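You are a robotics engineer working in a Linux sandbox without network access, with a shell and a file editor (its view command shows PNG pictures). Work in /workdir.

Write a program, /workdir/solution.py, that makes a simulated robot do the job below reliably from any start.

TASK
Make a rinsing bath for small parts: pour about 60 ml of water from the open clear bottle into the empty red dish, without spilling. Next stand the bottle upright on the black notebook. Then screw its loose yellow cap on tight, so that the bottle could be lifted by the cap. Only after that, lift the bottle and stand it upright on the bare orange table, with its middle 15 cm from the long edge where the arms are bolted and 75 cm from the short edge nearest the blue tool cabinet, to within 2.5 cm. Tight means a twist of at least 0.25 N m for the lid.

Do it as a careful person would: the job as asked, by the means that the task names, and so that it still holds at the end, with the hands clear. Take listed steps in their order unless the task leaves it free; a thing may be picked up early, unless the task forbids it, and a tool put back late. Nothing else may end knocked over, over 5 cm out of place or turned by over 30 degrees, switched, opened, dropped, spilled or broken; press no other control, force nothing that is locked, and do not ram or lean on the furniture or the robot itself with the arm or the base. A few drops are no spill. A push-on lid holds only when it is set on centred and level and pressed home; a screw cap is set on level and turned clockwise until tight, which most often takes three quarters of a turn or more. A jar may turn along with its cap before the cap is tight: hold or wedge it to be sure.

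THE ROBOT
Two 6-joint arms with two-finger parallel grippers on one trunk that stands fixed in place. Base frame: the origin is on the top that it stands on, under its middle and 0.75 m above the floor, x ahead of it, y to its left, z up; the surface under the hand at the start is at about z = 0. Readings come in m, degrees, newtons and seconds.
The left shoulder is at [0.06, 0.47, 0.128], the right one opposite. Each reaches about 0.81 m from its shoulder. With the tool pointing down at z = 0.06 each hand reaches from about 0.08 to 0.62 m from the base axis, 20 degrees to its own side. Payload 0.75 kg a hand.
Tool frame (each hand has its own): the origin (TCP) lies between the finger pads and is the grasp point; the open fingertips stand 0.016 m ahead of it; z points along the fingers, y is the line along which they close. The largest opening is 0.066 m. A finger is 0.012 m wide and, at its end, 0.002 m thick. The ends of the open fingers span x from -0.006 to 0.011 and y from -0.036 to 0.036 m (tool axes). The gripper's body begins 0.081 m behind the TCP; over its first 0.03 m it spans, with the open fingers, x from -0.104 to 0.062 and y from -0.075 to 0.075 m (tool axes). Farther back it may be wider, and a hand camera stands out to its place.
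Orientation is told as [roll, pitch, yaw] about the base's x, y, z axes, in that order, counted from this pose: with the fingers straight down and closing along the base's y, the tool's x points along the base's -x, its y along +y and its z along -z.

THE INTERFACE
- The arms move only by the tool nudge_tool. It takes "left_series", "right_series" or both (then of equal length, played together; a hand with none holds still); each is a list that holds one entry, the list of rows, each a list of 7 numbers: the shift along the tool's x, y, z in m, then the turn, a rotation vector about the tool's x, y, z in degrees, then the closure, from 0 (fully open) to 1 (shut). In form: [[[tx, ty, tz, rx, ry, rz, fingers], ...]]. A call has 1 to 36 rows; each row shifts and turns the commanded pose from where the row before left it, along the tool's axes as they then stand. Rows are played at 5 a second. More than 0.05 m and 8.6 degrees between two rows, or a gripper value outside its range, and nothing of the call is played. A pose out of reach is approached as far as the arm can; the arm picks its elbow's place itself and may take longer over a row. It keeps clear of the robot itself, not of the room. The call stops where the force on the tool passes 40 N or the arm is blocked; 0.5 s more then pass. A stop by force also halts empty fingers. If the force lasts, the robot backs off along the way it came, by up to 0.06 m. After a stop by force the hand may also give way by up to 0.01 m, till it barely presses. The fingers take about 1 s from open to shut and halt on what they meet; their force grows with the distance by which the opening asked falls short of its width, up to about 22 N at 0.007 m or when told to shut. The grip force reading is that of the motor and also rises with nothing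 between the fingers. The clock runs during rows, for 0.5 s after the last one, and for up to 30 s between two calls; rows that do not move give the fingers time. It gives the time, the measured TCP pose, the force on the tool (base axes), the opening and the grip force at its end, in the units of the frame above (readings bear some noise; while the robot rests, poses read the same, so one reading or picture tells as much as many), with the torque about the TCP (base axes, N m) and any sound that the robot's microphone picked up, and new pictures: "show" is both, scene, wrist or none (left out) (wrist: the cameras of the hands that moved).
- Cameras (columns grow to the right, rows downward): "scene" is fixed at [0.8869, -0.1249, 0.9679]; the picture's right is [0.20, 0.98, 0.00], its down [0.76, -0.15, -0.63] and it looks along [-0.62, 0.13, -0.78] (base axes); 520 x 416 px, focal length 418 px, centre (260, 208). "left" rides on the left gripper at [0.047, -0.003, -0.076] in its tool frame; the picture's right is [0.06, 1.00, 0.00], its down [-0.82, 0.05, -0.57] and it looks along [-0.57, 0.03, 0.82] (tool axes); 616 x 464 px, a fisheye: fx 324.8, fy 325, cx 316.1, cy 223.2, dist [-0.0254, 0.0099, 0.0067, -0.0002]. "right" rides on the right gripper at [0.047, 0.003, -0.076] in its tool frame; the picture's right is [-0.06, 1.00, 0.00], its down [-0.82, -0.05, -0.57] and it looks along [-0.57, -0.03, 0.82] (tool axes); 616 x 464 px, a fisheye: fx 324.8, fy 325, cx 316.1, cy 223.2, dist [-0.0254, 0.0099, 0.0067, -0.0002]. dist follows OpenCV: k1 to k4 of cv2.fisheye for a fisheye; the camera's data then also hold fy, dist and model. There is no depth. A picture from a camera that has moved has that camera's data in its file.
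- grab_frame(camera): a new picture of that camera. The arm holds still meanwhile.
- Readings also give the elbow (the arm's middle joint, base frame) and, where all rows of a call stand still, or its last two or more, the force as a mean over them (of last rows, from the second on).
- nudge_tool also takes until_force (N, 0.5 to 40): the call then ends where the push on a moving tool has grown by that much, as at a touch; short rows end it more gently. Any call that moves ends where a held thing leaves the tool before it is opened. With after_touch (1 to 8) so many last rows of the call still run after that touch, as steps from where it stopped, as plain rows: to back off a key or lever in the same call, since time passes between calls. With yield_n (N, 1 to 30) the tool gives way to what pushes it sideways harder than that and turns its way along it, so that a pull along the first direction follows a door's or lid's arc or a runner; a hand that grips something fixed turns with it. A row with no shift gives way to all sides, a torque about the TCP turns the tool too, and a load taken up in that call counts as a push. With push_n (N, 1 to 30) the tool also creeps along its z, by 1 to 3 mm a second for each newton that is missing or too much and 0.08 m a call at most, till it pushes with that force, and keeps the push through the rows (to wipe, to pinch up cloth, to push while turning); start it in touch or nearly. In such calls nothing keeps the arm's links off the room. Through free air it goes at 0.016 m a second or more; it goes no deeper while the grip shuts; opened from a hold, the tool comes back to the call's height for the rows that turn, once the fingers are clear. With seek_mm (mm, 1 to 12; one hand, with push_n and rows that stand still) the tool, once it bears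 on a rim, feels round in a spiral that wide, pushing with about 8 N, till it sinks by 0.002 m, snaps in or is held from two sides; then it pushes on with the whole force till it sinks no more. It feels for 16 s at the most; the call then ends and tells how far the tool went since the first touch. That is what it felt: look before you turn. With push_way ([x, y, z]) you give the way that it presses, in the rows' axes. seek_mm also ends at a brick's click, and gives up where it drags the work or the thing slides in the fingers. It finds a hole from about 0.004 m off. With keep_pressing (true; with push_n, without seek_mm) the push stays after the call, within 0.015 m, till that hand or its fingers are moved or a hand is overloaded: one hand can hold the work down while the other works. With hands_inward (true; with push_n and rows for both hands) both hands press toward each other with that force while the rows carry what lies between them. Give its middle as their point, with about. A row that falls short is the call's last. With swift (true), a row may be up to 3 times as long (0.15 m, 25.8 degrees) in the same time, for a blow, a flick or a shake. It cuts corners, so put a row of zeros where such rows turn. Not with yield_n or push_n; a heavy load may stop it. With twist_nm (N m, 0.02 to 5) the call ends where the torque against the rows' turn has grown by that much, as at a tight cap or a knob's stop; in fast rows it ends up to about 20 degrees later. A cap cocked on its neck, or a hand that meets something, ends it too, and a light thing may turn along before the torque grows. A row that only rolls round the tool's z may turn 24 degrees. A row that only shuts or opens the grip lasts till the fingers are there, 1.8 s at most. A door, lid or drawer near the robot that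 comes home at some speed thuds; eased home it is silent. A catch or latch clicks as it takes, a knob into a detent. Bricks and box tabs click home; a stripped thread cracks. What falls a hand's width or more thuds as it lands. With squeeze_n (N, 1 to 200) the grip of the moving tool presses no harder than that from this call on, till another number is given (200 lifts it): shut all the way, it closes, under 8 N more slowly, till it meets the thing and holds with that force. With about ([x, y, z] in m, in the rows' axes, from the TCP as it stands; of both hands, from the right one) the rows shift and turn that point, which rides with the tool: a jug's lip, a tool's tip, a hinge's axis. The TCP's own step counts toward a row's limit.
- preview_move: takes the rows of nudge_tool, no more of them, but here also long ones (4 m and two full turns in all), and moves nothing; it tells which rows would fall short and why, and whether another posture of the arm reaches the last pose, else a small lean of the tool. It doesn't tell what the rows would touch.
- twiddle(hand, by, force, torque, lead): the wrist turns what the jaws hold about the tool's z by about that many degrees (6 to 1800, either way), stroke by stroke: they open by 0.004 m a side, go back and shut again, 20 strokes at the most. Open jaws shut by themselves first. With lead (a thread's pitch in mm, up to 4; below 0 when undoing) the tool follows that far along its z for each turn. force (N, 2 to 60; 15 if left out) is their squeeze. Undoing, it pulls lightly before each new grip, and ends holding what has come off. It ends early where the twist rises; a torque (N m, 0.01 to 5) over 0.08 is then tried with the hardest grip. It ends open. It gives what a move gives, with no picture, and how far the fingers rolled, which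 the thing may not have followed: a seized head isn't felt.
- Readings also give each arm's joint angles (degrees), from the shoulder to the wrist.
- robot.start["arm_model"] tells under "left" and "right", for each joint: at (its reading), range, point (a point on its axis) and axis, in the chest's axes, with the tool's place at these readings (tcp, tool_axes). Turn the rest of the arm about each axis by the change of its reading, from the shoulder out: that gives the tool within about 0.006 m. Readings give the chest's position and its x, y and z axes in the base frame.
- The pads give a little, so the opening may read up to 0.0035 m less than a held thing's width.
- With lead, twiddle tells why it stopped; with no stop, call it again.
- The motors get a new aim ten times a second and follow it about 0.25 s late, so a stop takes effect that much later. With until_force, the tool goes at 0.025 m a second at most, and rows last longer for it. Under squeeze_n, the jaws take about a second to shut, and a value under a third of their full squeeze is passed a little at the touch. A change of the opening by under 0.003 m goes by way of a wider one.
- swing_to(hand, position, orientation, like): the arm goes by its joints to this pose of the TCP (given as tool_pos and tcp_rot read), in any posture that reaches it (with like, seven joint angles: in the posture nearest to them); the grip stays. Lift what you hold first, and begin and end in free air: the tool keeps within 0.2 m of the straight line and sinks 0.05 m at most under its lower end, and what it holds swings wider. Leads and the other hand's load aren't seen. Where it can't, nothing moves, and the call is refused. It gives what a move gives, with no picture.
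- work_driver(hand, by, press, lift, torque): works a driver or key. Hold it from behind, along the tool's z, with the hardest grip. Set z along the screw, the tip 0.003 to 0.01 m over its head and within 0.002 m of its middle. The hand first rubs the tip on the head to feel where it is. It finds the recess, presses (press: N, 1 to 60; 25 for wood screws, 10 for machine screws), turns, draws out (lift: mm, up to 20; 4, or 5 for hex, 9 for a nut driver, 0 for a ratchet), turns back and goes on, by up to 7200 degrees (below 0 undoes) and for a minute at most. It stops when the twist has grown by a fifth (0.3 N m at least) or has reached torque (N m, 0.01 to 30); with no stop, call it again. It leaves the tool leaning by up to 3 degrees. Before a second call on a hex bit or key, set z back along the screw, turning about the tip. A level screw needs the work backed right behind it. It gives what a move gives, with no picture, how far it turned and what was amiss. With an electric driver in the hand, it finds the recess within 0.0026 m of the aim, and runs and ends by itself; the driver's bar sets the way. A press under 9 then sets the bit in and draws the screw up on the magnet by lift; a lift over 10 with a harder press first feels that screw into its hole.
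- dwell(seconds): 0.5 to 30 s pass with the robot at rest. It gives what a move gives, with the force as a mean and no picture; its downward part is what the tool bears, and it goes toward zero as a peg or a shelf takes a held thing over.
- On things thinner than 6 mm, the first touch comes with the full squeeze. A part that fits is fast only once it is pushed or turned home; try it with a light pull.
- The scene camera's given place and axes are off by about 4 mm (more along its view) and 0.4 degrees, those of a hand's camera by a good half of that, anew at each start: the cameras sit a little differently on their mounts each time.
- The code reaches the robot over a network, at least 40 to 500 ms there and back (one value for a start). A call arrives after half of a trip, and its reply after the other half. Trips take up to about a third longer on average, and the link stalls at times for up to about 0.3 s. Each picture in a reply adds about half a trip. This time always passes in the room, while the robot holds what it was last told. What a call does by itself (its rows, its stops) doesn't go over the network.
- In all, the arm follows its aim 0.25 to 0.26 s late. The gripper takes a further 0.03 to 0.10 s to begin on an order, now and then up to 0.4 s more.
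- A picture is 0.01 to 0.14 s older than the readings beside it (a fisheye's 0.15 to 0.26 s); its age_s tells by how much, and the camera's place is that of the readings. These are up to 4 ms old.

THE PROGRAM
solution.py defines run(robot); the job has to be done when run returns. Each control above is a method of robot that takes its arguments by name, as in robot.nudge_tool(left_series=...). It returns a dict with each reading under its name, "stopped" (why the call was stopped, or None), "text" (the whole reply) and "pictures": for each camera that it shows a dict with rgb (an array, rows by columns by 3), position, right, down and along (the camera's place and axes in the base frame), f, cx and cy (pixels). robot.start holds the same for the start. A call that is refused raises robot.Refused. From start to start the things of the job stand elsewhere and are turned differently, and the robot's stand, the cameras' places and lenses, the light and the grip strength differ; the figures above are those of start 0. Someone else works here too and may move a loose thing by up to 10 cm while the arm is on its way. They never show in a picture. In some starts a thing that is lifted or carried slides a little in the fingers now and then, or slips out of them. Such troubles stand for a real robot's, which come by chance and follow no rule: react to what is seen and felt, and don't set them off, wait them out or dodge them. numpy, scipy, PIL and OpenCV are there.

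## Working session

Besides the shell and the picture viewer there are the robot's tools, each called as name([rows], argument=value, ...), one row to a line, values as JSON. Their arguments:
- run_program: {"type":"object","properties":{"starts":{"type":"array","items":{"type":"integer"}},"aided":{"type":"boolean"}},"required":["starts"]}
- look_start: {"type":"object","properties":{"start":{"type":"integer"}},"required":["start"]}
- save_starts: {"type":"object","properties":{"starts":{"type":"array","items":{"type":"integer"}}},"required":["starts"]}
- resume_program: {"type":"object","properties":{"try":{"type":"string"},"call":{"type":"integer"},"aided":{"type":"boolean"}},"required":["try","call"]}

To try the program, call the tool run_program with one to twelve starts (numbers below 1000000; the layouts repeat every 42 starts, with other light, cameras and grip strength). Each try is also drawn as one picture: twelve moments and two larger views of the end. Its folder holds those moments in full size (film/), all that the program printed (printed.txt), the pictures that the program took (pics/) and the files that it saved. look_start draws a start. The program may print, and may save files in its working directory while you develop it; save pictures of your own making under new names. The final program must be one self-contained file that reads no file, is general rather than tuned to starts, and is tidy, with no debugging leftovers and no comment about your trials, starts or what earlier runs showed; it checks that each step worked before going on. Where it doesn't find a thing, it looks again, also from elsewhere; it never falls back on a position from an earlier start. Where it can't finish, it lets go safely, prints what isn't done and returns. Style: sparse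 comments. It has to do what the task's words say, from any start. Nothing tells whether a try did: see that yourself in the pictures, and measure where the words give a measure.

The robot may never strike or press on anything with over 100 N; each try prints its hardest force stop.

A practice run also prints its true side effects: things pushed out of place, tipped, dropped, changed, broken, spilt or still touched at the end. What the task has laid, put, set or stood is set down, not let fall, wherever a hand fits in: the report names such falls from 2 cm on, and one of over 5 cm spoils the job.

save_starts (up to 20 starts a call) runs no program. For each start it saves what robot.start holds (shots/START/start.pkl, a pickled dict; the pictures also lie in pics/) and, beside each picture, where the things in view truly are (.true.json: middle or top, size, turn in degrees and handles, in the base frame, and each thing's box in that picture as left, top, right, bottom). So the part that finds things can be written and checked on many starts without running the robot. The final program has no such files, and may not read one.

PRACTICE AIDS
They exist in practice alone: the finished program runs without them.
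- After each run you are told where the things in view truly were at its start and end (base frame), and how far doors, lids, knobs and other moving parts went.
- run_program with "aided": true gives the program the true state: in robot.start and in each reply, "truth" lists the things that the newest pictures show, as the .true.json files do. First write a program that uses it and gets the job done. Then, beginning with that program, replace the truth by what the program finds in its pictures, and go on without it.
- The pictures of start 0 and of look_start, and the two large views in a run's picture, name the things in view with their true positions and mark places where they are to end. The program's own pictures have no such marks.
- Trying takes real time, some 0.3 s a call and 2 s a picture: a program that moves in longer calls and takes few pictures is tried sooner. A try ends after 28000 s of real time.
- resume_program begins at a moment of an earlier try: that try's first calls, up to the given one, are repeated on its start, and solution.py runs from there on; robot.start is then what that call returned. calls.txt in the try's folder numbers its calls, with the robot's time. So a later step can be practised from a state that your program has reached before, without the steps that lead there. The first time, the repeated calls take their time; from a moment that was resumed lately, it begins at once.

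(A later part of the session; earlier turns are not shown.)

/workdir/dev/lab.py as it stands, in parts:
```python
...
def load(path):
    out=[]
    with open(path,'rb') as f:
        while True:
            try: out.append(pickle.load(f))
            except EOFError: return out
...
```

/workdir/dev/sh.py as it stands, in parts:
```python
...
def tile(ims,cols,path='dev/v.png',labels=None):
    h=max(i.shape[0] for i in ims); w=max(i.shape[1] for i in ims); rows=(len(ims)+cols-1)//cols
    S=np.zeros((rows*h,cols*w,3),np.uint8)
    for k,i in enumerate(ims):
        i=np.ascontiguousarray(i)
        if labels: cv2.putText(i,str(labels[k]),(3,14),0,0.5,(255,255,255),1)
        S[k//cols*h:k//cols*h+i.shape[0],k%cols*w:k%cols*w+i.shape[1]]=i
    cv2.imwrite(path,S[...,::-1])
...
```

```bash
cd /workdir && cat src/c_view.py src/d_find.py src/e_calib.py
```

```text
# ---------------------------------------------------------------- pictures

OPEN_FINGERS = ([(0, 232), (218, 140), (228, 200), (160, 464), (0, 464)],
                [(616, 222), (400, 134), (394, 196), (462, 464), (616, 464)])


class View:
    """A hand camera's picture, with the camera's place c and axes R."""

    def __init__(self, picture, c, R, fingers_open):
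        self.img = picture['rgb'].astype(np.float32)
        self.c, self.R = c, R
        self.f = np.array([picture['f'], picture['fy']])
        self.middle = np.array([picture['cx'], picture['cy']])
        self.dist = np.r_[picture['dist'][::-1], 1.0]
        self.clear = np.zeros(self.img.shape[:2], np.float32)
        self.clear[3:-3, 3:-3] = 1
        if fingers_open:
            cv2.fillPoly(self.clear, [np.int32(p) for p in OPEN_FINGERS], 0)

    def project(self, points):
        X = (points - self.c) @ self.R
        r = np.hypot(X[..., 0], X[..., 1]) + 1e-12
        t = np.arctan2(r, X[..., 2])
        return X[..., :2] * (t * np.polyval(self.dist, np.minimum(t * t, 2)) / r)[..., None] * self.f + self.middle

    def scale(self, point):
        """Pixels per metre at a point."""
        return self.f[0] / norm(point - self.c)

    def red(self):
        r, g, b = cv2.split(self.img + 6)
        return np.minimum(r - g, r - 2 * g + b) / (r + g + b)

    def yellow(self):
        r, g, b = cv2.split(self.img + 8)
        return np.clip((np.minimum(g, 1.1 * r) * 2 - r - b) / (r + g + b), -0.05, 1)

    def grey(self):
        r, _, b = cv2.split(blur(self.img, 1) + 5)
        return -np.abs(np.log(b / r) + 0.05)


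def sample(img, uv):
    points = np.float32(uv).reshape(-1, 2)
    padded = np.vstack([points, np.zeros((-len(points) % 1000, 2), np.float32)]).reshape(-1, 1000, 2)
    values = cv2.remap(img, padded, None, cv2.INTER_LINEAR, borderMode=cv2.BORDER_REPLICATE)
    return values.reshape(-1, *img.shape[2:])[:len(points)].reshape(uv.shape[:-1] + img.shape[2:])


def blur(img, sigma):
    return cv2.GaussianBlur(img, (0, 0), sigma)


def silhouette(view, centre, points, n=72):
    """Points along the outline of a convex thing, as offsets from its centre."""
    rays = centre + points - view.c
    axes = np.linalg.svd((centre - view.c)[None])[2]
    plane = rays @ axes[1:].T / (rays @ axes[0])[:, None]
    hull = cv2.convexHull(np.float32(plane * 1000), returnPoints=False)[:, 0]
    hull = np.r_[hull, hull[0]]
    length = np.r_[0, np.cumsum(norm(np.diff(plane[hull], axis=0)))]
    at = (np.arange(n) + 0.5) / n * length[-1]
    return np.stack([np.interp(at, length, points[hull, k]) for k in range(3)], 1)


def outward(uv):
    normal = (np.roll(uv, -1, 0) - np.roll(uv, 1, 0))[:, ::-1] * [1, -1]
    normal /= norm(normal)[:, None] + 1e-9
    return normal * np.sign(((uv - uv.mean(0)) * normal).sum())


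def summit(t, score):
    """Place and height of each row's highest peak."""
    i = np.clip(np.argmax(score, 1), 1, len(t) - 2)
    a, b, c = (score[np.arange(len(score)), i + k] for k in (-1, 0, 1))
    shift = np.clip(0.5 * (a - c) / np.minimum(a - 2 * b + c, -1e-9), -1, 1)
    return t[i] + (t[1] - t[0]) * shift, b * ((b >= a) & (b >= c))


def trace(view, feature, uv, reach, ridge):
    """Where a feature falls off (or peaks) across a closed curve of the picture."""
    normal = outward(uv)
    t = np.arange(-reach, reach + 0.1, 0.5)
    lines = uv[:, None] + t[:, None] * normal[:, None]
    along = (normal[:, ::-1] * [1, -1])[:, None]
    profile = sum(sample(feature, lines + k * along) for k in (-1, 0, 1)) / 3
    score = gaussian_filter1d(profile, 1.6, axis=1, order=0 if ridge else 1, mode='nearest')
    shift, strength = summit(t, score if ridge else -2 * score)
    return uv + shift[:, None] * normal, normal, strength, sample(view.clear, lines).min(1) > 0.5


def placed(pose, points):
    return pose[:3] + points @ turn(pose[3:]).T


def fit_curve(view, feature, curve, pose, free, reach, least, ridge=False, use=None):
    """Refine the free parts of a pose so that a curve lies on the picture's edges.

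    Gives the pose, the share of the curve in sight, and the share of that which fits."""
    pose, free = np.array(pose, float), list(free)
    for reach in (reach, (reach + 3) / 2, 3.5, 3):
        points = curve(pose) if callable(curve) else curve
        found, normal, strength, seen = trace(view, feature, view.project(placed(pose, points)), reach, ridge)
        if use is not None:
            seen &= use(placed(pose, points))
        good = seen & (strength > least)
        if good.sum() < 12:
            return pose, seen.mean(), 0.0

        def miss(x):
            trial = pose.copy()
            trial[free] = x
            return ((view.project(placed(trial, points)) - found) * normal).sum(1)[good]

        pose[free] = robust_fit(miss, pose[free], reach / 5)
    return pose, seen.mean(), (np.abs(miss(pose[free])) < 1.2).sum() / seen.sum()


def search(view, feature, centres, inside, outside=None):
    """The centre at which a feature is highest on some points, against others round them."""
    def mean(points):
        uv = view.project(centres[:, None] + points)
        clear = sample(view.clear, uv)
        return (sample(feature, uv) * clear).sum(1) / (clear.sum(1) + 1e-6), clear.mean(1)

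    score, clear = mean(inside)
    if outside is not None:
        around, clear_around = mean(outside)
        score, clear = score - around, np.minimum(clear, clear_around + 0.1)
    score = np.where(clear > 0.55, score * np.minimum(clear + 0.2, 1), -1)
    best = np.argmax(score)
    return centres[best], score[best]


# ---------------------------------------------------------------- finding things

DISH_RADIUS, DISH_TOP = 0.064, 0.041
CAP_RADIUS, CAP_HEIGHT = 0.0157, 0.013
RING_RADIUS, RING_HEIGHT, BOTTLE_HEIGHT = 0.015, 0.2035, 0.213
BOOK_HALF, BOOK_TOP, BOOK_THICK = np.array([0.0525, 0.074]), 0.019, 0.011
CAP = np.vstack([circle(r, z) for r, z in ((0.0157, 0), (0.0157, 0.0113), (0.0152, 0.0125), (0.014, 0.013))])


def fit_dish(view, pose, free=range(5), reach=12):
    pose, seen, fits = fit_curve(view, view.img[..., 0] - view.img[..., 1], circle(DISH_RADIUS), pose, free, reach, 3)
    note('    dish', pose, round(seen, 2), round(fits, 2))  #D
    return pose if seen > 0.55 and fits > 0.7 else None


def find_dish(view, near, half, rise=0.0):
    """Pose of the dish's rim."""
    centres = grid(near, [half, half, rise], 0.006)
    inside = np.vstack([circle(0.055, n=16), circle(0.03, n=6)])
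    centre, score = search(view, blur(np.clip(view.red(), 0, 0.3), 2), centres, inside, circle(0.078, 0.004, 16))
    note('    dish search', centre, round(score, 2))  #D
    return fit_dish(view, np.r_[centre, 0, 0, 0]) if score > 0.1 else None


def fit_cap(view, centre, free=range(3), reach=8):
    pose, seen, fits = fit_curve(view, view.yellow(), lambda pose: silhouette(view, pose[:3], CAP),
                                 np.r_[centre, 0, 0, 0], free, reach, 0.006)
    note('    cap', pose[:3], round(seen, 2), round(fits, 2))  #D
    return pose[:3] if seen > 0.6 and fits > 0.65 else None


def find_cap(view, near, half):
    """Middle of the cap's underside."""
    inside = np.vstack([circle(0.012, 0.011, 10), circle(0.005, 0.011, 3)])
    yellow, (r, g, b) = view.yellow(), cv2.split(view.img)
    table = np.median(np.r_[0.04, yellow[(r > 1.15 * g) & (g > 1.3 * b) & (r < 1.6 * g) & (view.clear > 0)]])
    centre, score = search(view, blur(np.clip(yellow - table, 0, 0.1), 1), grid(near, [half, half, 0], 0.003), inside,
                           circle(0.026, 0.007, 12))
    note('    cap search', centre, round(score, 2))  #D
    return fit_cap(view, centre, (0, 1)) if score > 0.04 else None


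def ring_band(view, centre):
    """How much yellower each pixel is than its surroundings, for bands as thin as the ring."""
    size = 2 * int(0.004 * view.scale(centre) + 1.5) + 1
    return cv2.morphologyEx(blur(view.yellow(), max(0.8, size / 12)), cv2.MORPH_TOPHAT,
                            cv2.getStructuringElement(cv2.MORPH_ELLIPSE, (size, size)))


def near_side(view, centre, points):
    """Which points of the ring are not behind the neck."""
    return (points - centre) @ (view.c - centre) > -0.3 * RING_RADIUS * norm(view.c - centre)


def fit_ring(view, centre, free=range(3), reach=8, tilt=np.zeros(3)):
    pose, seen, fits = fit_curve(view, ring_band(view, centre), circle(RING_RADIUS), np.r_[centre, tilt], free,
                                 reach, 0.025, True, lambda points: near_side(view, centre, points))
    note('    ring', pose[:3], round(seen, 2), round(fits, 2))  #D
    return pose[:3] if seen > 0.3 and fits > 0.6 else None


def find_ring(view, near, half, rise=0.0, free=(0, 1)):
    """Middle of the yellow ring on the bottle's neck."""
    band = np.minimum(ring_band(view, near), 0.1)
    centre, score = search(view, band, grid(near, [half, half, rise], 0.002), circle(RING_RADIUS, n=20),
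                           circle(RING_RADIUS + 0.006, n=12))
    note('    ring search', centre, round(score, 3))  #D
    return fit_ring(view, centre, free, 5) if score > 0.025 else None


def rectangle(half, z=0.0, n=6):
    corners = np.array([(1, 1), (-1, 1), (-1, -1), (1, -1), (1, 1)]) * half
    at = np.arange(4 * n) / n
    return np.stack([np.interp(at, range(5), corners[:, 0]), np.interp(at, range(5), corners[:, 1]), 0 * at + z], 1)


def fit_book(view, pose):
    box = np.vstack([rectangle(BOOK_HALF, z, 1) for z in (0, -BOOK_THICK)])

    def outline(pose):
        R = turn(pose[3:])
        return silhouette(view, pose[:3], box @ R.T) @ R

    pose, seen, fits = fit_curve(view, view.grey(), outline, pose, (0, 1, 5), 12, 0.03)
    note('    book', pose, round(seen, 2), round(fits, 2))  #D
    return pose if seen > 0.5 and fits > 0.4 else None


def find_book(view, near, half):
    """Pose of the notebook's cover."""
    grey = blur(np.clip(view.grey(), -0.5, -0.2), 2)
    inside = np.vstack([rectangle(BOOK_HALF - 0.01, n=4), rectangle(BOOK_HALF / 2, n=1)])
    outside, centres = rectangle(BOOK_HALF + 0.018, n=4), grid(near, [half, half, 0], 0.008)
    (centre, score), yaw = max(((search(view, grey, centres, inside @ Rz(a).T, outside @ Rz(a).T), a)
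                                for a in range(0, 180, 12)), key=lambda found: found[0][1])
    note('    book search', centre, yaw, round(score, 2))  #D
    return fit_book(view, np.r_[centre, 0, 0, yaw]) if score > 0.15 else None


# ---------------------------------------------------------------- survey

# Each thing's finder, with the middle and half width of the part of the table that is searched for it.
THINGS = {
    'dish': (find_dish, np.array([0.27, -0.35, DISH_TOP]), 0.24),
    'cap': (find_cap, np.array([0.12, -0.28, 0.0]), 0.2),
    'notebook': (find_book, np.array([0.4, -0.32, BOOK_TOP]), 0.22),
    'bottle': (find_ring, np.array([0.08, -0.18, RING_HEIGHT]), 0.2),
}
JOINT_DOUBT = np.array([0.7, 0.7, 4, 4, 4])


def calibrate(arm, shots):
    """Find the joint offsets and camera mount with which all pictures agree. Gives the things' places."""
    places = {}
    for _ in range(2):
        sightings = []
        for picture, q in shots:
            view = View(picture, *arm.camera(q), True)
            for name, (find, middle, half) in THINGS.items():
                found = find(view, places[name], 0.12) if name in places else find(view, middle, half)
                if found is not None:
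                    sightings.append((name, q, found[:3], (found[:3] - view.c) @ view.R))
        names = sorted({s[0] for s in sightings})
        if len(sightings) < 5:
            raise Failed('too little of the table is to be seen')

        def misfit(x):
            arm.offset, arm.lift = np.r_[0, x[:5] * JOINT_DOUBT], x[5] * 0.003
            arm.mount = (arm.read_mount[0] + x[6:9] * 0.0015, arm.read_mount[1] @ turn(x[9:12] * 0.2))
            places.update({name: np.r_[xy / 100, THINGS[name][1][2]] for name, xy in zip(names, x[12:].reshape(-1, 2))})
            errors = []
            for name, q, _, measured in sightings:
                c, R = arm.camera(q)
                expected = (places[name] - c) @ R
                error = (expected / norm(expected) - measured / norm(measured)) / 0.004
                error = np.r_[error, (name == 'dish') * (norm(expected) / norm(measured) - 1) / 0.006]
                errors.append(error / (1 + error @ error / 9) ** 0.4)
            return np.concatenate([x[:12]] + errors)

        guess = [np.median([s[2][:2] for s in sightings if s[0] == name], 0) * 100 for name in names]
        r = misfit(least_squares(misfit, np.concatenate([np.zeros(12)] + guess), max_nfev=40).x)  #D
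        #R misfit(least_squares(misfit, np.concatenate([np.zeros(12)] + guess), max_nfev=40).x)
        note('calib', arm.offset.round(2), round(arm.lift, 4), r[6:12].round(1), [(s[0][0], round(float(e), 1)) for s, e in zip(sightings, norm(r[12:].reshape(-1, 4)))], places)  #D
    arm.read(arm.reply)
    arm.goal = arm.sent - arm.trim + arm.offset
    return places
```

```bash
cd /workdir && cat dev/lab.py dev/build.py dev/g1.py dev/d6.py dev/d2.py dev/notes.sh
```

```text
import pickle,sys,glob,numpy as np,cv2,time
sys.path.insert(0,'/workdir/dev')
from sh import tile,zoom
exec(''.join(open(f).read() for f in sorted(glob.glob('/workdir/src/*.py'))))
def picR(pic): return Rotation.from_matrix(np.array([pic['right'],pic['down'],pic['along']],float).T).as_matrix()
def rawview(pic,op=True): return View(pic,np.array(pic['position'],float),picR(pic),op)
def oldview(e,op=True):
    pic=e['pic']; d=e['d']; p=np.array(d['right_tool_pos']); R=Rotation.from_euler('xyz',d['right_tcp_rot'],degrees=True).as_matrix()@np.diag([-1.,1,-1])
    return View(pic,e['p']+e['R']@(R.T@(np.array(pic['position'])-p)),e['R']@R.T@picR(pic),op)
def draw(v,curves,s=3,pad=15):
    uv=np.vstack([v.project(c) for c in curves]); x0,y0=np.maximum(uv.min(0).astype(int)-pad,0); x1,y1=uv.max(0).astype(int)+pad
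    im=zoom(v.img.astype(np.uint8),x0,y0,x1,y1,s)
    for k,c in enumerate(curves):
        for p in (v.project(c)-[x0,y0]+0.5)*s-0.5: cv2.circle(im,(int(round(p[0])),int(round(p[1]))),1,[(0,255,0),(0,255,255),(255,255,255),(255,0,255)][k%4],-1)
    return im
def load(path):
    out=[]
    with open(path,'rb') as f:
        while True:
            try: out.append(pickle.load(f))
            except EOFError: return out
def note(*a):
    if VERB: print(*a)
VERB=False
import lab as _lab
def verbose(v=True):
    global VERB; VERB=v
class Fake:
    def __init__(s,start): s.start=start
def start_of(n): return pickle.load(open(f'/workdir/shots/{n}/start.pkl','rb'))
def logview(e): return View(e['pic'],*e['cam'],e['closure']<0.1)
def truth_of(L): return {t['name']:t for e in L for t in (e['truth'] or [])}
import sys,glob,re
files=sorted(glob.glob('/workdir/src/*.py')); extra=[a for a in sys.argv[1:] if a.endswith('.py')]
s=''.join(open(f).read() for f in files+extra)
if 'final' in sys.argv:
    s='\n'.join(re.sub(r'#R ','',l) for l in s.split('\n') if not l.rstrip().endswith('#D'))
    s=re.sub(r'\n{4,}','\n\n\n',s); s=re.sub(r'\n{3,}( +\S)',r'\n\n\1',s); s=re.sub(r'\n\n(# -{20})',r'\n\n\n\1',s); s=re.sub(r'\n{4,}','\n\n\n',s); s=s.rstrip()+'\n'
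compile(s,'solution.py','exec'); open('/workdir/solution.py','w').write(s); print(len(s.split('\n')),'lines')

def run(robot):
    a = Arm(robot, 'right')
    for r, h, z, dn, ro in [(0.28, -70, 0.33, 100, 0), (0.33, -95, 0.33, 100, 0), (0.22, 15, 0.33, 103, 0), (0.2, 35, 0.28, 105, 0), (0.34, 25, 0.33, 90, -140), (0.3, 55, 0.35, 100, -60), (0.24, 75, 0.33, 100, 60), (0.22, 82, 0.35, 100, 0), (0.2, 100, 0.37, 100, 0)]:
        a.follow(a.arc(a.solve(flat(a.shoulder) + way(h) * r + UP * z, tool_axes(h, dn, ro), np.array([h, 0, 90, 0, 100, ro]))))
        a.look()
from lab import *
import lab
rec=[]
lab.note=lambda *a: rec.append(a)
names={'dish':'red parts dish','cap':'lid','notebook':'notebook','bottle':'water bottle'}
which=sys.argv[1:]
for d in sorted(glob.glob('runs/021_*')):
    n=int(d.split('start')[1]); L=load(d+'/log.pkl'); arm=Arm(Fake(start_of(n)),'right')
    P=calibrate(arm,[(e['pic'],e['q']) for e in L[2:]]); T=truth_of(L)
    for k in which:
        out=[]; tr=np.r_[T[names[k]]['centre'][:2],THINGS[k][1][2]]
        for e in L[2:]:
            v=View(e['pic'],*arm.camera(e['q']),True); rec.clear(); f=THINGS[k][0](v,*THINGS[k][1:])
            vis=sample(v.clear,v.project(tr[None]))[0]>0.5; hit=norm(rec[0][1][:2]-tr[:2])<0.03
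            out.append(('V' if vis else '-')+('h' if hit else 'm')+('+' if f is not None else ' ')+f'{rec[0][-1]:.2f}'+(f'/{rec[1][-2]:.1f}/{rec[1][-1]:.1f}' if len(rec)>1 else '        '))
        print(f'{n:3d}',k[:3],' | '.join(out))
from lab import *
L=pickle.load(open('runs/010_start0/log.pkl','rb'))
ims=[];lab=[];p=None
def unwrap(v,p):
    away=bearing(p[:3]-v.c); ang=np.radians(away+np.linspace(-55,55,111)); d=np.arange(-0.036,-0.004,0.0002)
    r=0.0625+0.26*d
    P=np.stack([r[None]*np.cos(ang)[:,None],r[None]*np.sin(ang)[:,None],d[None]+0*ang[:,None]],-1)
    return d,v.project(placed(p,P))
for i,e in enumerate(L):
    if e['cam']!='left' or i<22 and i>4: continue
    v=rawview(e['pic']); rg=v.img[...,0]-v.img[...,1]
    if p is None:
        c,s=search(v,blur(v.red(),2),grid([0.25,-0.32,0.041],[0.08,0.08,0.03],0.005),circle(0.055,n=24),circle(0.075,0.006,n=24)); p=np.r_[c,0,0,0]; print(c,s)
    p,a,b=fit_curve(v,rg,circle(0.064),p,range(5),12,3)
    d,uv=unwrap(v,p); U=sample(v.img,uv); F=sample(v.red(),uv)
    if i==3: F0=F
    g=gaussian_filter1d(np.median(F,0),4,order=1); k=np.argmax(g)
    g2=gaussian_filter1d(np.median(F-F0,0),4,order=1); k2=np.argmax(g2)
    print(i,e['d']['t'],p,round(b,2),'edge',round(d[k]*1000,1),round(g[k]*1000,1),'diff',round(d[k2]*1000,1),round(g2[k2]*1000,1), 'floor',np.median(F-F0,0)[:20].mean().round(3), round(91+(d[k]+0.022)*10000))
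    ims.append(np.hstack([cv2.resize(np.uint8(U.transpose(1,0,2)[::-1]),None,fx=1.5,fy=1),cv2.resize(zoom(v.img.astype(np.uint8),230,130,400,330,1)[::-1,::-1],(136,160))])); lab.append(i)
tile(ims,5,labels=lab)
#!/bin/bash
grep -v "red parts dish" $1/notes.txt | sed "s/'name': //; s/, 'foot_top_z'.*\]//; s/'centre': //; s/  */ /g; s/None \[\]//" | awk '/^ [0-9]+ .*\{/{ if ($1==last) {sub(/^[^{]*/,""); printf "%s", $0} else {printf "\n%s", $0}; last=$1; next} {printf "\n%s", $0; last=""}' | cut -c1-${2:-230}
```

```bash
cd /workdir && cat dev/exp5.py dev/exp13.py; cat dev/x0.py; cat dev/sh.py; ls runs; nproc; free -g
```

```text
def pour_pose(lip, psi, tilt, D, gz):
    R = tool_R(psi, D + tilt); b = Rz(psi) @ Ry(tilt) @ UP; low = Rz(psi) @ Ry(tilt) @ [1, 0, 0]
    return lip - b * (0.213 - gz) - low * 0.011, R
def run(robot):
    a = Arm(robot, [0, 0.25, -0.79, -0.24, 2.7, -0.96], [0.0059, -0.0012, -0.0018])
    l = Arm(robot, side='left')
    b = np.array([0.052, -0.217, 0.0]); psi = 130; D = 15; gz = 0.10
    dish = np.array([0.252, -0.325, 0.0])
    a.play(a.arc(a.solve(dish + [0, -0.07, 0.1], tool_R(90, 85)))); a.grab(tag='dish')
    a.go(dish + [0, -0.09, 0.07], tool_R(90, 70)); a.grab(tag='dish')
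    a.go(dish + [0, -0.07, 0.2], tool_R(90, 70))
    q = a.solve(b - way(psi) * 0.04 + UP * 0.19, tool_R(psi, D), np.array([40, -20, 150, 90, 80, -120.]))
    q1 = a.solve(b - way(psi) * 0.10 + UP * 0.27, tool_R(psi, 30), q)
    a.play(a.arc(q1))
    a.go(b - way(psi) * 0.04 + UP * 0.19, tool_R(psi, D)); a.settle()
    a.go(b + UP * 0.18, v=0.01); a.settle()
    a.go(b + UP * 0.145, v=0.008); a.settle(2)
    a.go(b + UP * gz, v=0.006)
    a.grip(1)
    a.go(b + UP * (gz + 0.08), v=0.01); a.settle()
    psi = 110
    lip = dish - way(psi) * 0.015 + UP * 0.11
    p, R = pour_pose(lip, psi, 80, D, gz)
    ps = [(np.r_[p[:2], 0.19], tool_R(psi, D + 20))]
    at = lambda t: pour_pose(lip + UP * 0.213 * (np.cos(np.radians(t)) - np.cos(np.radians(78))) * (1 if t < 78 else 0.3), psi, t, D, gz)
    for t in (40, 55, 62, 70): ps.append(at(t))
    a.play(a.line(ps, 0.015, 3)); a.settle(); a.grab(tag='t70')
    l.play(l.arc(l.solve([0.2, -0.05, 0.3], tool_R(-80, 70))))
    l.go([0.19, -0.16, 0.14], tool_R(-75, 55)); l.say('left')
    a.grab('left')
    for t in np.arange(76, 88.1, 1.0):
        a.go(*at(t), w=1); a.say(f'tilt {t:.1f}'); a.grab('left')
        a.dwell(3); a.say('dwell'); a.grab(tag=f'r{t}b'); a.grab('left')
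    a.grab('scene')
    a.play(a.line(ps[-1:], 0.015, 3)); a.settle(); a.grab(tag='t70'); a.grab('left')
    l.go([0.2, -0.05, 0.3], tool_R(-80, 70))
    a.play(a.line(ps[::-1], 0.015, 3)); a.say('up'); a.grab(tag='up')
    nb = np.array([0.454, -0.32, 0.019]); psi = 80
    a.go(nb + UP * (gz + 0.04), tool_R(psi, D), v=0.015, w=3); a.settle(); a.grab(tag='over nb')
    a.go(nb + UP * (gz - 0.004), v=0.003); a.say('set')
    a.grip(0); a.say('open')
    a.go(nb + UP * 0.19, v=0.008); a.say('off'); a.go(nb - way(psi) * 0.06 + UP * 0.21)
    a.go(dish + [0, -0.07, 0.1], tool_R(90, 85)); a.grab(tag='dish')
    a.go(dish + [0, -0.09, 0.07], tool_R(90, 70)); a.grab(tag='dish')

KP = np.array([100, 200, 400, 30, 60, 10.4])
def run(robot):
    a = Arm(robot, [0, 0.25, -0.79, -0.24, 2.7, -0.96], [0.0059, -0.0012, -0.0018]); a.say('start'); a.g = 0.25
    AX = np.array([-0.0008, -0.0014, 0.0155 + 0.016])
    q = a.solve(a.p + UP * 0.022, tool_R(180, 90), np.r_[a.aq[:5], -150]); q[5] = -155
    a.play(a.arc(q, w=8)); a.settle(2)
    for k in range(5):
        c = look2(a, 'centre'); e = c - a.p - a.R @ AX
        if np.linalg.norm(e[:2]) < 0.0006 and abs(e[2]) < 0.001: break
        q = a.solve(a.aim[0] + e * (0.8 if k else 1), a.aim[1]); qb = a.solve(a.aim[0] + e + UP * 0.012 + way(110) * 0.004, a.aim[1])
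        a.play([qb, qb, (qb + q) / 2, q]); a.say('moved')
    a.grip(0.65); a.say('shut'); a.grab(tag='shut')
    a.go(a.aim[0] - UP * 0.004, v=0.002); a.say('down'); a.grab(tag='down')
    z0 = a.p[2]; c0 = a.corr.copy(); p0 = a.p.copy()
    push = np.degrees(a.kin.jac(a.q)[2] * -1 / KP); note('push', push)
    def press(P):
        a.corr = c0 + push * P; a.play([a.aq] * 2); note('drift', np.round((a.p - p0) * 1000, 1)); a.say(f'press {P}')
    def turn(d):
        q = a.aq.copy(); q[5] += d; a.play(a.arc(q, w=3)); note('drift', np.round((a.p - p0) * 1000, 1)); a.say('turn'); a.grab(tag='turn')
    for P in (12, 20, 26, 32, 38, 44):
        press(P)
        if a.d['stopped']: break
        turn(15)
        if a.d['stopped']: break
        turn(15)
        if a.p[2] < z0 - 0.009 or a.d['stopped']: break
    a.corr = c0; a.go(a.aim[0] + UP * 0.02); a.grip(0.25); a.say('open'); look2(a, 'end')

from scipy.ndimage import gaussian_filter1d as g1
def mk(e):
    v=View(e['pic']); d=e['d']; p=np.array(d['right_tool_pos']); R=rpy_to_R(d['right_tcp_rot'])
    cm=R.T@(v.c-p); Rm=R.T@v.R
    return View(e['pic'],e['p']+e['R']@cm,e['R']@Rm)
CAP=[(0.0157,0.0),(0.0157,0.0113),(0.0152,0.0125),(0.014,0.013)]
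def yel(v):
    r,g,b=np.moveaxis(v.img+8,-1,0); return (np.minimum(r,1.2*g)-b)/(r+g+b)
def fit_cap(v,c,fixz=False):
    for reach in (12,6,3,3):
        off,out=outline(v,c,CAP); uv=v.proj(c+off)
        t,p=across(yel(v),uv,out,reach); s,st=peak(t,-g1(p,1.5,axis=1,order=1,mode='nearest')); ok=st>0.2*np.median(st)
        E=uv+s[:,None]*out
        res=lambda x:(((v.proj(x+off)-E)*out).sum(1))[ok]
        c=solve(res,c,0.7)
    return c,np.median(np.abs(res(c))),E
def fit_ring(v,c,capc,r=0.015):
    for reach in (10,6,3,3):
        off,out=outline(v,c,[(r,0)]); uv=v.proj(c+off)
        hide=np.zeros(v.img.shape[:2],np.float32)
        if capc is not None: cv2.fillConvexPoly(hide,np.int32(v.proj(capc+outline(v,capc,CAP)[0])),1); hide=cv2.dilate(hide,np.ones((9,9)))
        y=np.minimum(v.img[...,0],v.img[...,1])-v.img[...,2]
        t,p=across(y,uv,out,reach); s,st=peak(t,g1(p,2,axis=1,mode='nearest')); E=uv+s[:,None]*out
        ok=(st>40)&(sample(hide,E[None])[0]==0)
        res=lambda x:(((v.proj(x+off)-E)*out).sum(1))[ok]
        c=solve(res,c,0.7)
    return c,np.median(np.abs(res(c))),E[ok]
def look(a, tag, ring=True):
    T = {t['name']: t for t in a.grab(tag=tag)['truth']}; v = mk(a.log[-1])
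    c = fit_cap(v, np.array(T['lid']['centre']) - UP * 0.0065)[0]
    b = fit_ring(v, np.array(T['water bottle']['centre']) + UP * (0.2035 - 0.1065), c)[0] if ring else c
    note('   ', tag, 'cap-ring', np.round((c - b) * 1000, 1), 'cap in tool', np.round(a.R.T @ (c - a.p) * 1000, 1))
    return c, b
def fit_capped(v,c,gap=0.004):
    x=np.r_[c,gap]
    for reach in (12,6,3,3):
        off,out=outline(v,x[:3],CAP+[(0.0157,-x[3])]); low=(off[:,2]<0)*1.0; g0=x[3]; uv=v.proj(x[:3]+off)
        t,p=across(yel(v),uv,out,reach); s,st=peak(t,-g1(p,1.5,axis=1,order=1,mode='nearest')); ok=st>0.2*np.median(st)
        E=uv+s[:,None]*out
        res=lambda x:(((v.proj(x[:3]+off-np.outer(low,UP)*(x[3]-g0))-E)*out).sum(1))[ok]
        x=solve(res,x,0.7)
    return x,np.median(np.abs(res(x)))
def look2(a, tag):
    T = {t['name']: t for t in a.grab(tag=tag)['truth']}; v = mk(a.log[-1])
    x, m = fit_capped(v, np.array(T['lid']['centre']) - UP * 0.0065); c = x[:3]
    note('   ', tag, 'cap', x, round(m, 2), 'cap in tool', np.round(a.R.T @ (c - a.p) * 1000, 1))
    return c
import pickle,sys,numpy as np,cv2
def tile(ims,cols,path='dev/v.png',labels=None):
    h=max(i.shape[0] for i in ims); w=max(i.shape[1] for i in ims); rows=(len(ims)+cols-1)//cols
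    S=np.zeros((rows*h,cols*w,3),np.uint8)
    for k,i in enumerate(ims):
        i=np.ascontiguousarray(i)
        if labels: cv2.putText(i,str(labels[k]),(3,14),0,0.5,(255,255,255),1)
        S[k//cols*h:k//cols*h+i.shape[0],k%cols*w:k%cols*w+i.shape[1]]=i
    cv2.imwrite(path,S[...,::-1])
def zoom(im,x0,y0,x1,y1,s): return cv2.resize(im[max(y0,0):y1,max(x0,0):x1],None,fx=s,fy=s,interpolation=cv2.INTER_CUBIC)
002_start1
005_start0
006_start0
006_start42
006_start84
007_start16
007_start2
007_start38
008_start0
009_start0
010_start0
011_start0
012_start0
013_start0
014_start0
015_start0
016_start0
017_start0
018_start0
019_start0
020_start0
021_start1
021_start13
021_start20
021_start28
021_start33
021_start37
021_start4
021_start7
2
               total        used        free      shared  buff/cache   available
Mem:               3           0           3           0           0           3
Swap:              0           0           0
```

View /workdir/start0/pics/000_scene.png

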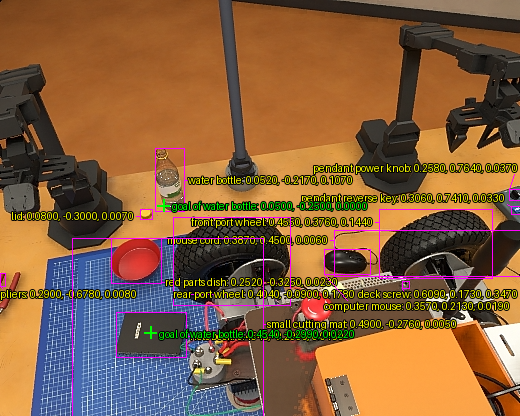

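```bash
cd /workdir && ls shots/0 shots/0/pics; python - <<'E'
import json,glob
for n in range(42):
    T={}
    for f in glob.glob(f'shots/{n}/pics/*.true.json'):
        d=json.load(open(f))
        L=d if isinstance(d,list) else d.get('things',d)
        for t in L: T[t['name']]=t
    g=lambda k:(T[k]['centre'][:2] if k in T else None)
    print(n,'b',g('water bottle'),'c',g('lid'),'d',g('red parts dish'),'n',g('notebook'),T.get('notebook',{}).get('yaw'),'w',g('rear port wheel'))
    if n==0:
        for k,t in T.items(): print('   ',k,t.get('centre'),t.get('size'),t.get('yaw'))
E
```

```text
shots/0:
pics
start.pkl

shots/0/pics:
000_left.json
000_left.png
000_left.true.json
000_right.json
000_right.png
000_right.true.json
000_scene.json
000_scene.png
000_scene.true.json
0 b [0.052, -0.217] c [0.08, -0.3] d [0.252, -0.325] n [0.454, -0.299] 166.0 w [0.404, -0.09]
    water bottle [0.052, -0.217, 0.107] [0.064, 0.064, 0.213] 144.0
    red parts dish [0.252, -0.325, 0.023] [0.128, 0.125, 0.035] -112.0
    notebook [0.454, -0.299, 0.013] [0.105, 0.148, 0.013] 166.0
    table front strip None [1.5, 0.24] -90.0
    front port wheel [0.455, 0.376, 0.144] None None
    mouse cord [0.387, 0.45, 0.006] None None
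    mouse scroll wheel [0.365, 0.244, 0.025] None None
    rear port wheel [0.404, -0.09, 0.178] None None
    lid [0.08, -0.3, 0.007] [0.032, 0.032, 0.013] -90.0
    pendant reverse key [0.306, 0.741, 0.033] None None
    pliers [0.29, -0.678, 0.008] [0.173, 0.04, 0.016] -10.0
    computer mouse [0.357, 0.213, 0.019] [0.112, 0.062, 0.038] -106.0
    small cutting mat [0.49, -0.276, 0.005] [0.4, 0.6, 0.003] -89.0
    pendant power knob [0.258, 0.764, 0.037] None None
    pendant spin key [0.302, 0.77, 0.033] None None
    deck screw [0.609, 0.173, 0.347] [0.009, 0.009, 0.022] -90.0
1 b [0.051, -0.126] c None d [0.252, -0.379] n [0.308, -0.24] 180.0 w [0.354, -0.04]
2 b [0.059, -0.169] c [0.08, -0.25] d [0.23, -0.308] n [0.399, -0.361] 7.0 w [0.404, -0.04]
3 b [0.1, -0.127] c [0.08, -0.3] d [0.23, -0.357] n [0.409, -0.338] 121.0 w [0.404, -0.09]
4 b [0.105, -0.22] c [0.08, -0.3] d [0.246, -0.307] n [0.388, -0.263] 11.0 w [0.404, -0.09]
5 b [0.119, -0.184] c None d [0.274, -0.418] n [0.461, -0.253] -130.0 w [0.404, -0.09]
6 b [0.117, -0.117] c [0.08, -0.3] d [0.23, -0.357] n [0.469, -0.394] 23.0 w [0.404, -0.09]
7 b [0.083, -0.105] c None d [0.26, -0.427] n [0.46, -0.406] -50.0 w [0.404, -0.09]
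8 b [0.109, -0.211] c [0.08, -0.3] d [0.23, -0.357] n [0.399, -0.236] -62.0 w [0.404, -0.09]
9 b [0.128, -0.079] c [0.08, -0.3] d [0.23, -0.358] n [0.424, -0.33] -43.0 w [0.404, -0.09]
10 b [0.138, -0.098] c None d [0.23, -0.357] n [0.407, -0.276] 133.0 w [0.404, -0.09]
11 b [0.128, -0.075] c [0.08, -0.3] d [0.23, -0.358] n [0.433, -0.254] 60.0 w [0.404, -0.09]
12 b [0.118, -0.082] c [0.08, -0.3] d [0.298, -0.404] n [0.471, -0.307] -108.0 w [0.404, -0.09]
13 b [0.01, -0.17] c [0.08, -0.3] d [0.264, -0.432] n [0.45, -0.377] -131.0 w [0.404, -0.09]
14 b [0.016, -0.162] c [0.03, -0.25] d [0.18, -0.307] n [0.354, -0.34] 43.0 w [0.354, -0.04]
15 b [0.056, -0.183] c [0.08, -0.3] d [0.23, -0.358] n [0.434, -0.368] 43.0 w [0.404, -0.09]
16 b [0.112, -0.069] c [0.08, -0.3] d [0.23, -0.357] n [0.483, -0.304] 147.0 w [0.404, -0.09]
17 b [0.137, -0.12] c None d [0.23, -0.358] n [0.447, -0.344] -97.0 w [0.404, -0.09]
18 b [0.048, -0.128] c None d [0.18, -0.308] n [0.38, -0.338] 59.0 w [0.354, -0.04]
19 b [0.03, -0.136] c [0.08, -0.25] d [0.237, -0.363] n [0.408, -0.241] 69.0 w [0.404, -0.04]
20 b [0.041, -0.103] c [0.03, -0.25] d [0.18, -0.308] n [0.341, -0.371] -105.0 w [0.354, -0.04]
21 b [0.128, -0.108] c [0.08, -0.3] d [0.262, -0.302] n [0.465, -0.299] 76.0 w [0.404, -0.09]
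22 b [0.088, -0.109] c [0.03, -0.25] d [0.18, -0.308] n [0.398, -0.226] 29.0 w [0.354, -0.04]
23 b [0.079, -0.112] c None d [0.209, -0.242] n [0.38, -0.31] -143.0 w [0.354, -0.04]
24 b [0.045, -0.136] c [0.08, -0.3] d [0.23, -0.358] n [0.415, -0.378] -48.0 w [0.404, -0.09]
25 b [0.058, -0.171] c None d [0.18, -0.308] n [0.374, -0.276] -164.0 w None
26 b [0.107, -0.104] c [0.08, -0.3] d [0.23, -0.358] n [0.418, -0.374] 91.0 w [0.404, -0.09]
27 b [0.032, -0.217] c [0.08, -0.3] d [0.23, -0.357] n [0.408, -0.284] 69.0 w [0.404, -0.09]
28 b [0.003, -0.165] c None d [0.18, -0.308] n [0.385, -0.196] -149.0 w [0.354, -0.04]
29 b [0.057, -0.117] c [0.08, -0.3] d [0.23, -0.358] n [0.403, -0.275] -74.0 w [0.404, -0.09]
30 b [0.096, -0.1] c None d [0.307, -0.329] n [0.481, -0.341] -93.0 w [0.404, -0.09]
31 b [0.075, -0.12] c [0.08, -0.3] d [0.23, -0.358] n [0.48, -0.343] 150.0 w [0.404, -0.09]
32 b [0.072, -0.136] c None d [0.18, -0.307] n [0.419, -0.362] -85.0 w [0.354, -0.04]
33 b [0.138, -0.159] c [0.08, -0.3] d [0.281, -0.278] n [0.467, -0.273] -59.0 w [0.404, -0.09]
34 b [0.106, -0.176] c [0.08, -0.3] d [0.245, -0.39] n [0.413, -0.283] -130.0 w [0.404, -0.09]
35 b [0.129, -0.097] c [0.08, -0.3] d [0.23, -0.358] n [0.48, -0.272] 99.0 w [0.404, -0.09]
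36 b [0.138, -0.124] c [0.08, -0.25] d [0.23, -0.308] n [0.406, -0.2] 163.0 w [0.404, -0.04]
37 b [0.04, -0.223] c [0.08, -0.3] d [0.259, -0.261] n [0.466, -0.318] -149.0 w [0.404, -0.09]
38 b [0.031, -0.188] c None d [0.23, -0.358] n [0.433, -0.386] 93.0 w [0.404, -0.09]
39 b [0.067, -0.1] c [0.08, -0.3] d [0.23, -0.358] n [0.471, -0.398] -27.0 w [0.404, -0.09]
40 b [0.023, -0.128] c None d [0.18, -0.307] n [0.345, -0.232] -26.0 w None
41 b [0.027, -0.15] c [0.03, -0.25] d [0.199, -0.325] n [0.416, -0.258] -42.0 w [0.354, -0.04]
```

```bash
cd /workdir && cat > dev/e1.py <<'E'
from lab import *
ims=[];lb=[]
for n in (1,13,28):
    L=load(f'runs/021_start{n}/log.pkl')
    for i in (0,1,7,8):
        ims.append(cv2.resize(L[i]['pic']['rgb'],None,fx=0.6,fy=0.6)); lb.append((n,i))
tile(ims,4,labels=lb)
E
python dev/e1.py
```

```text
(no output)
```

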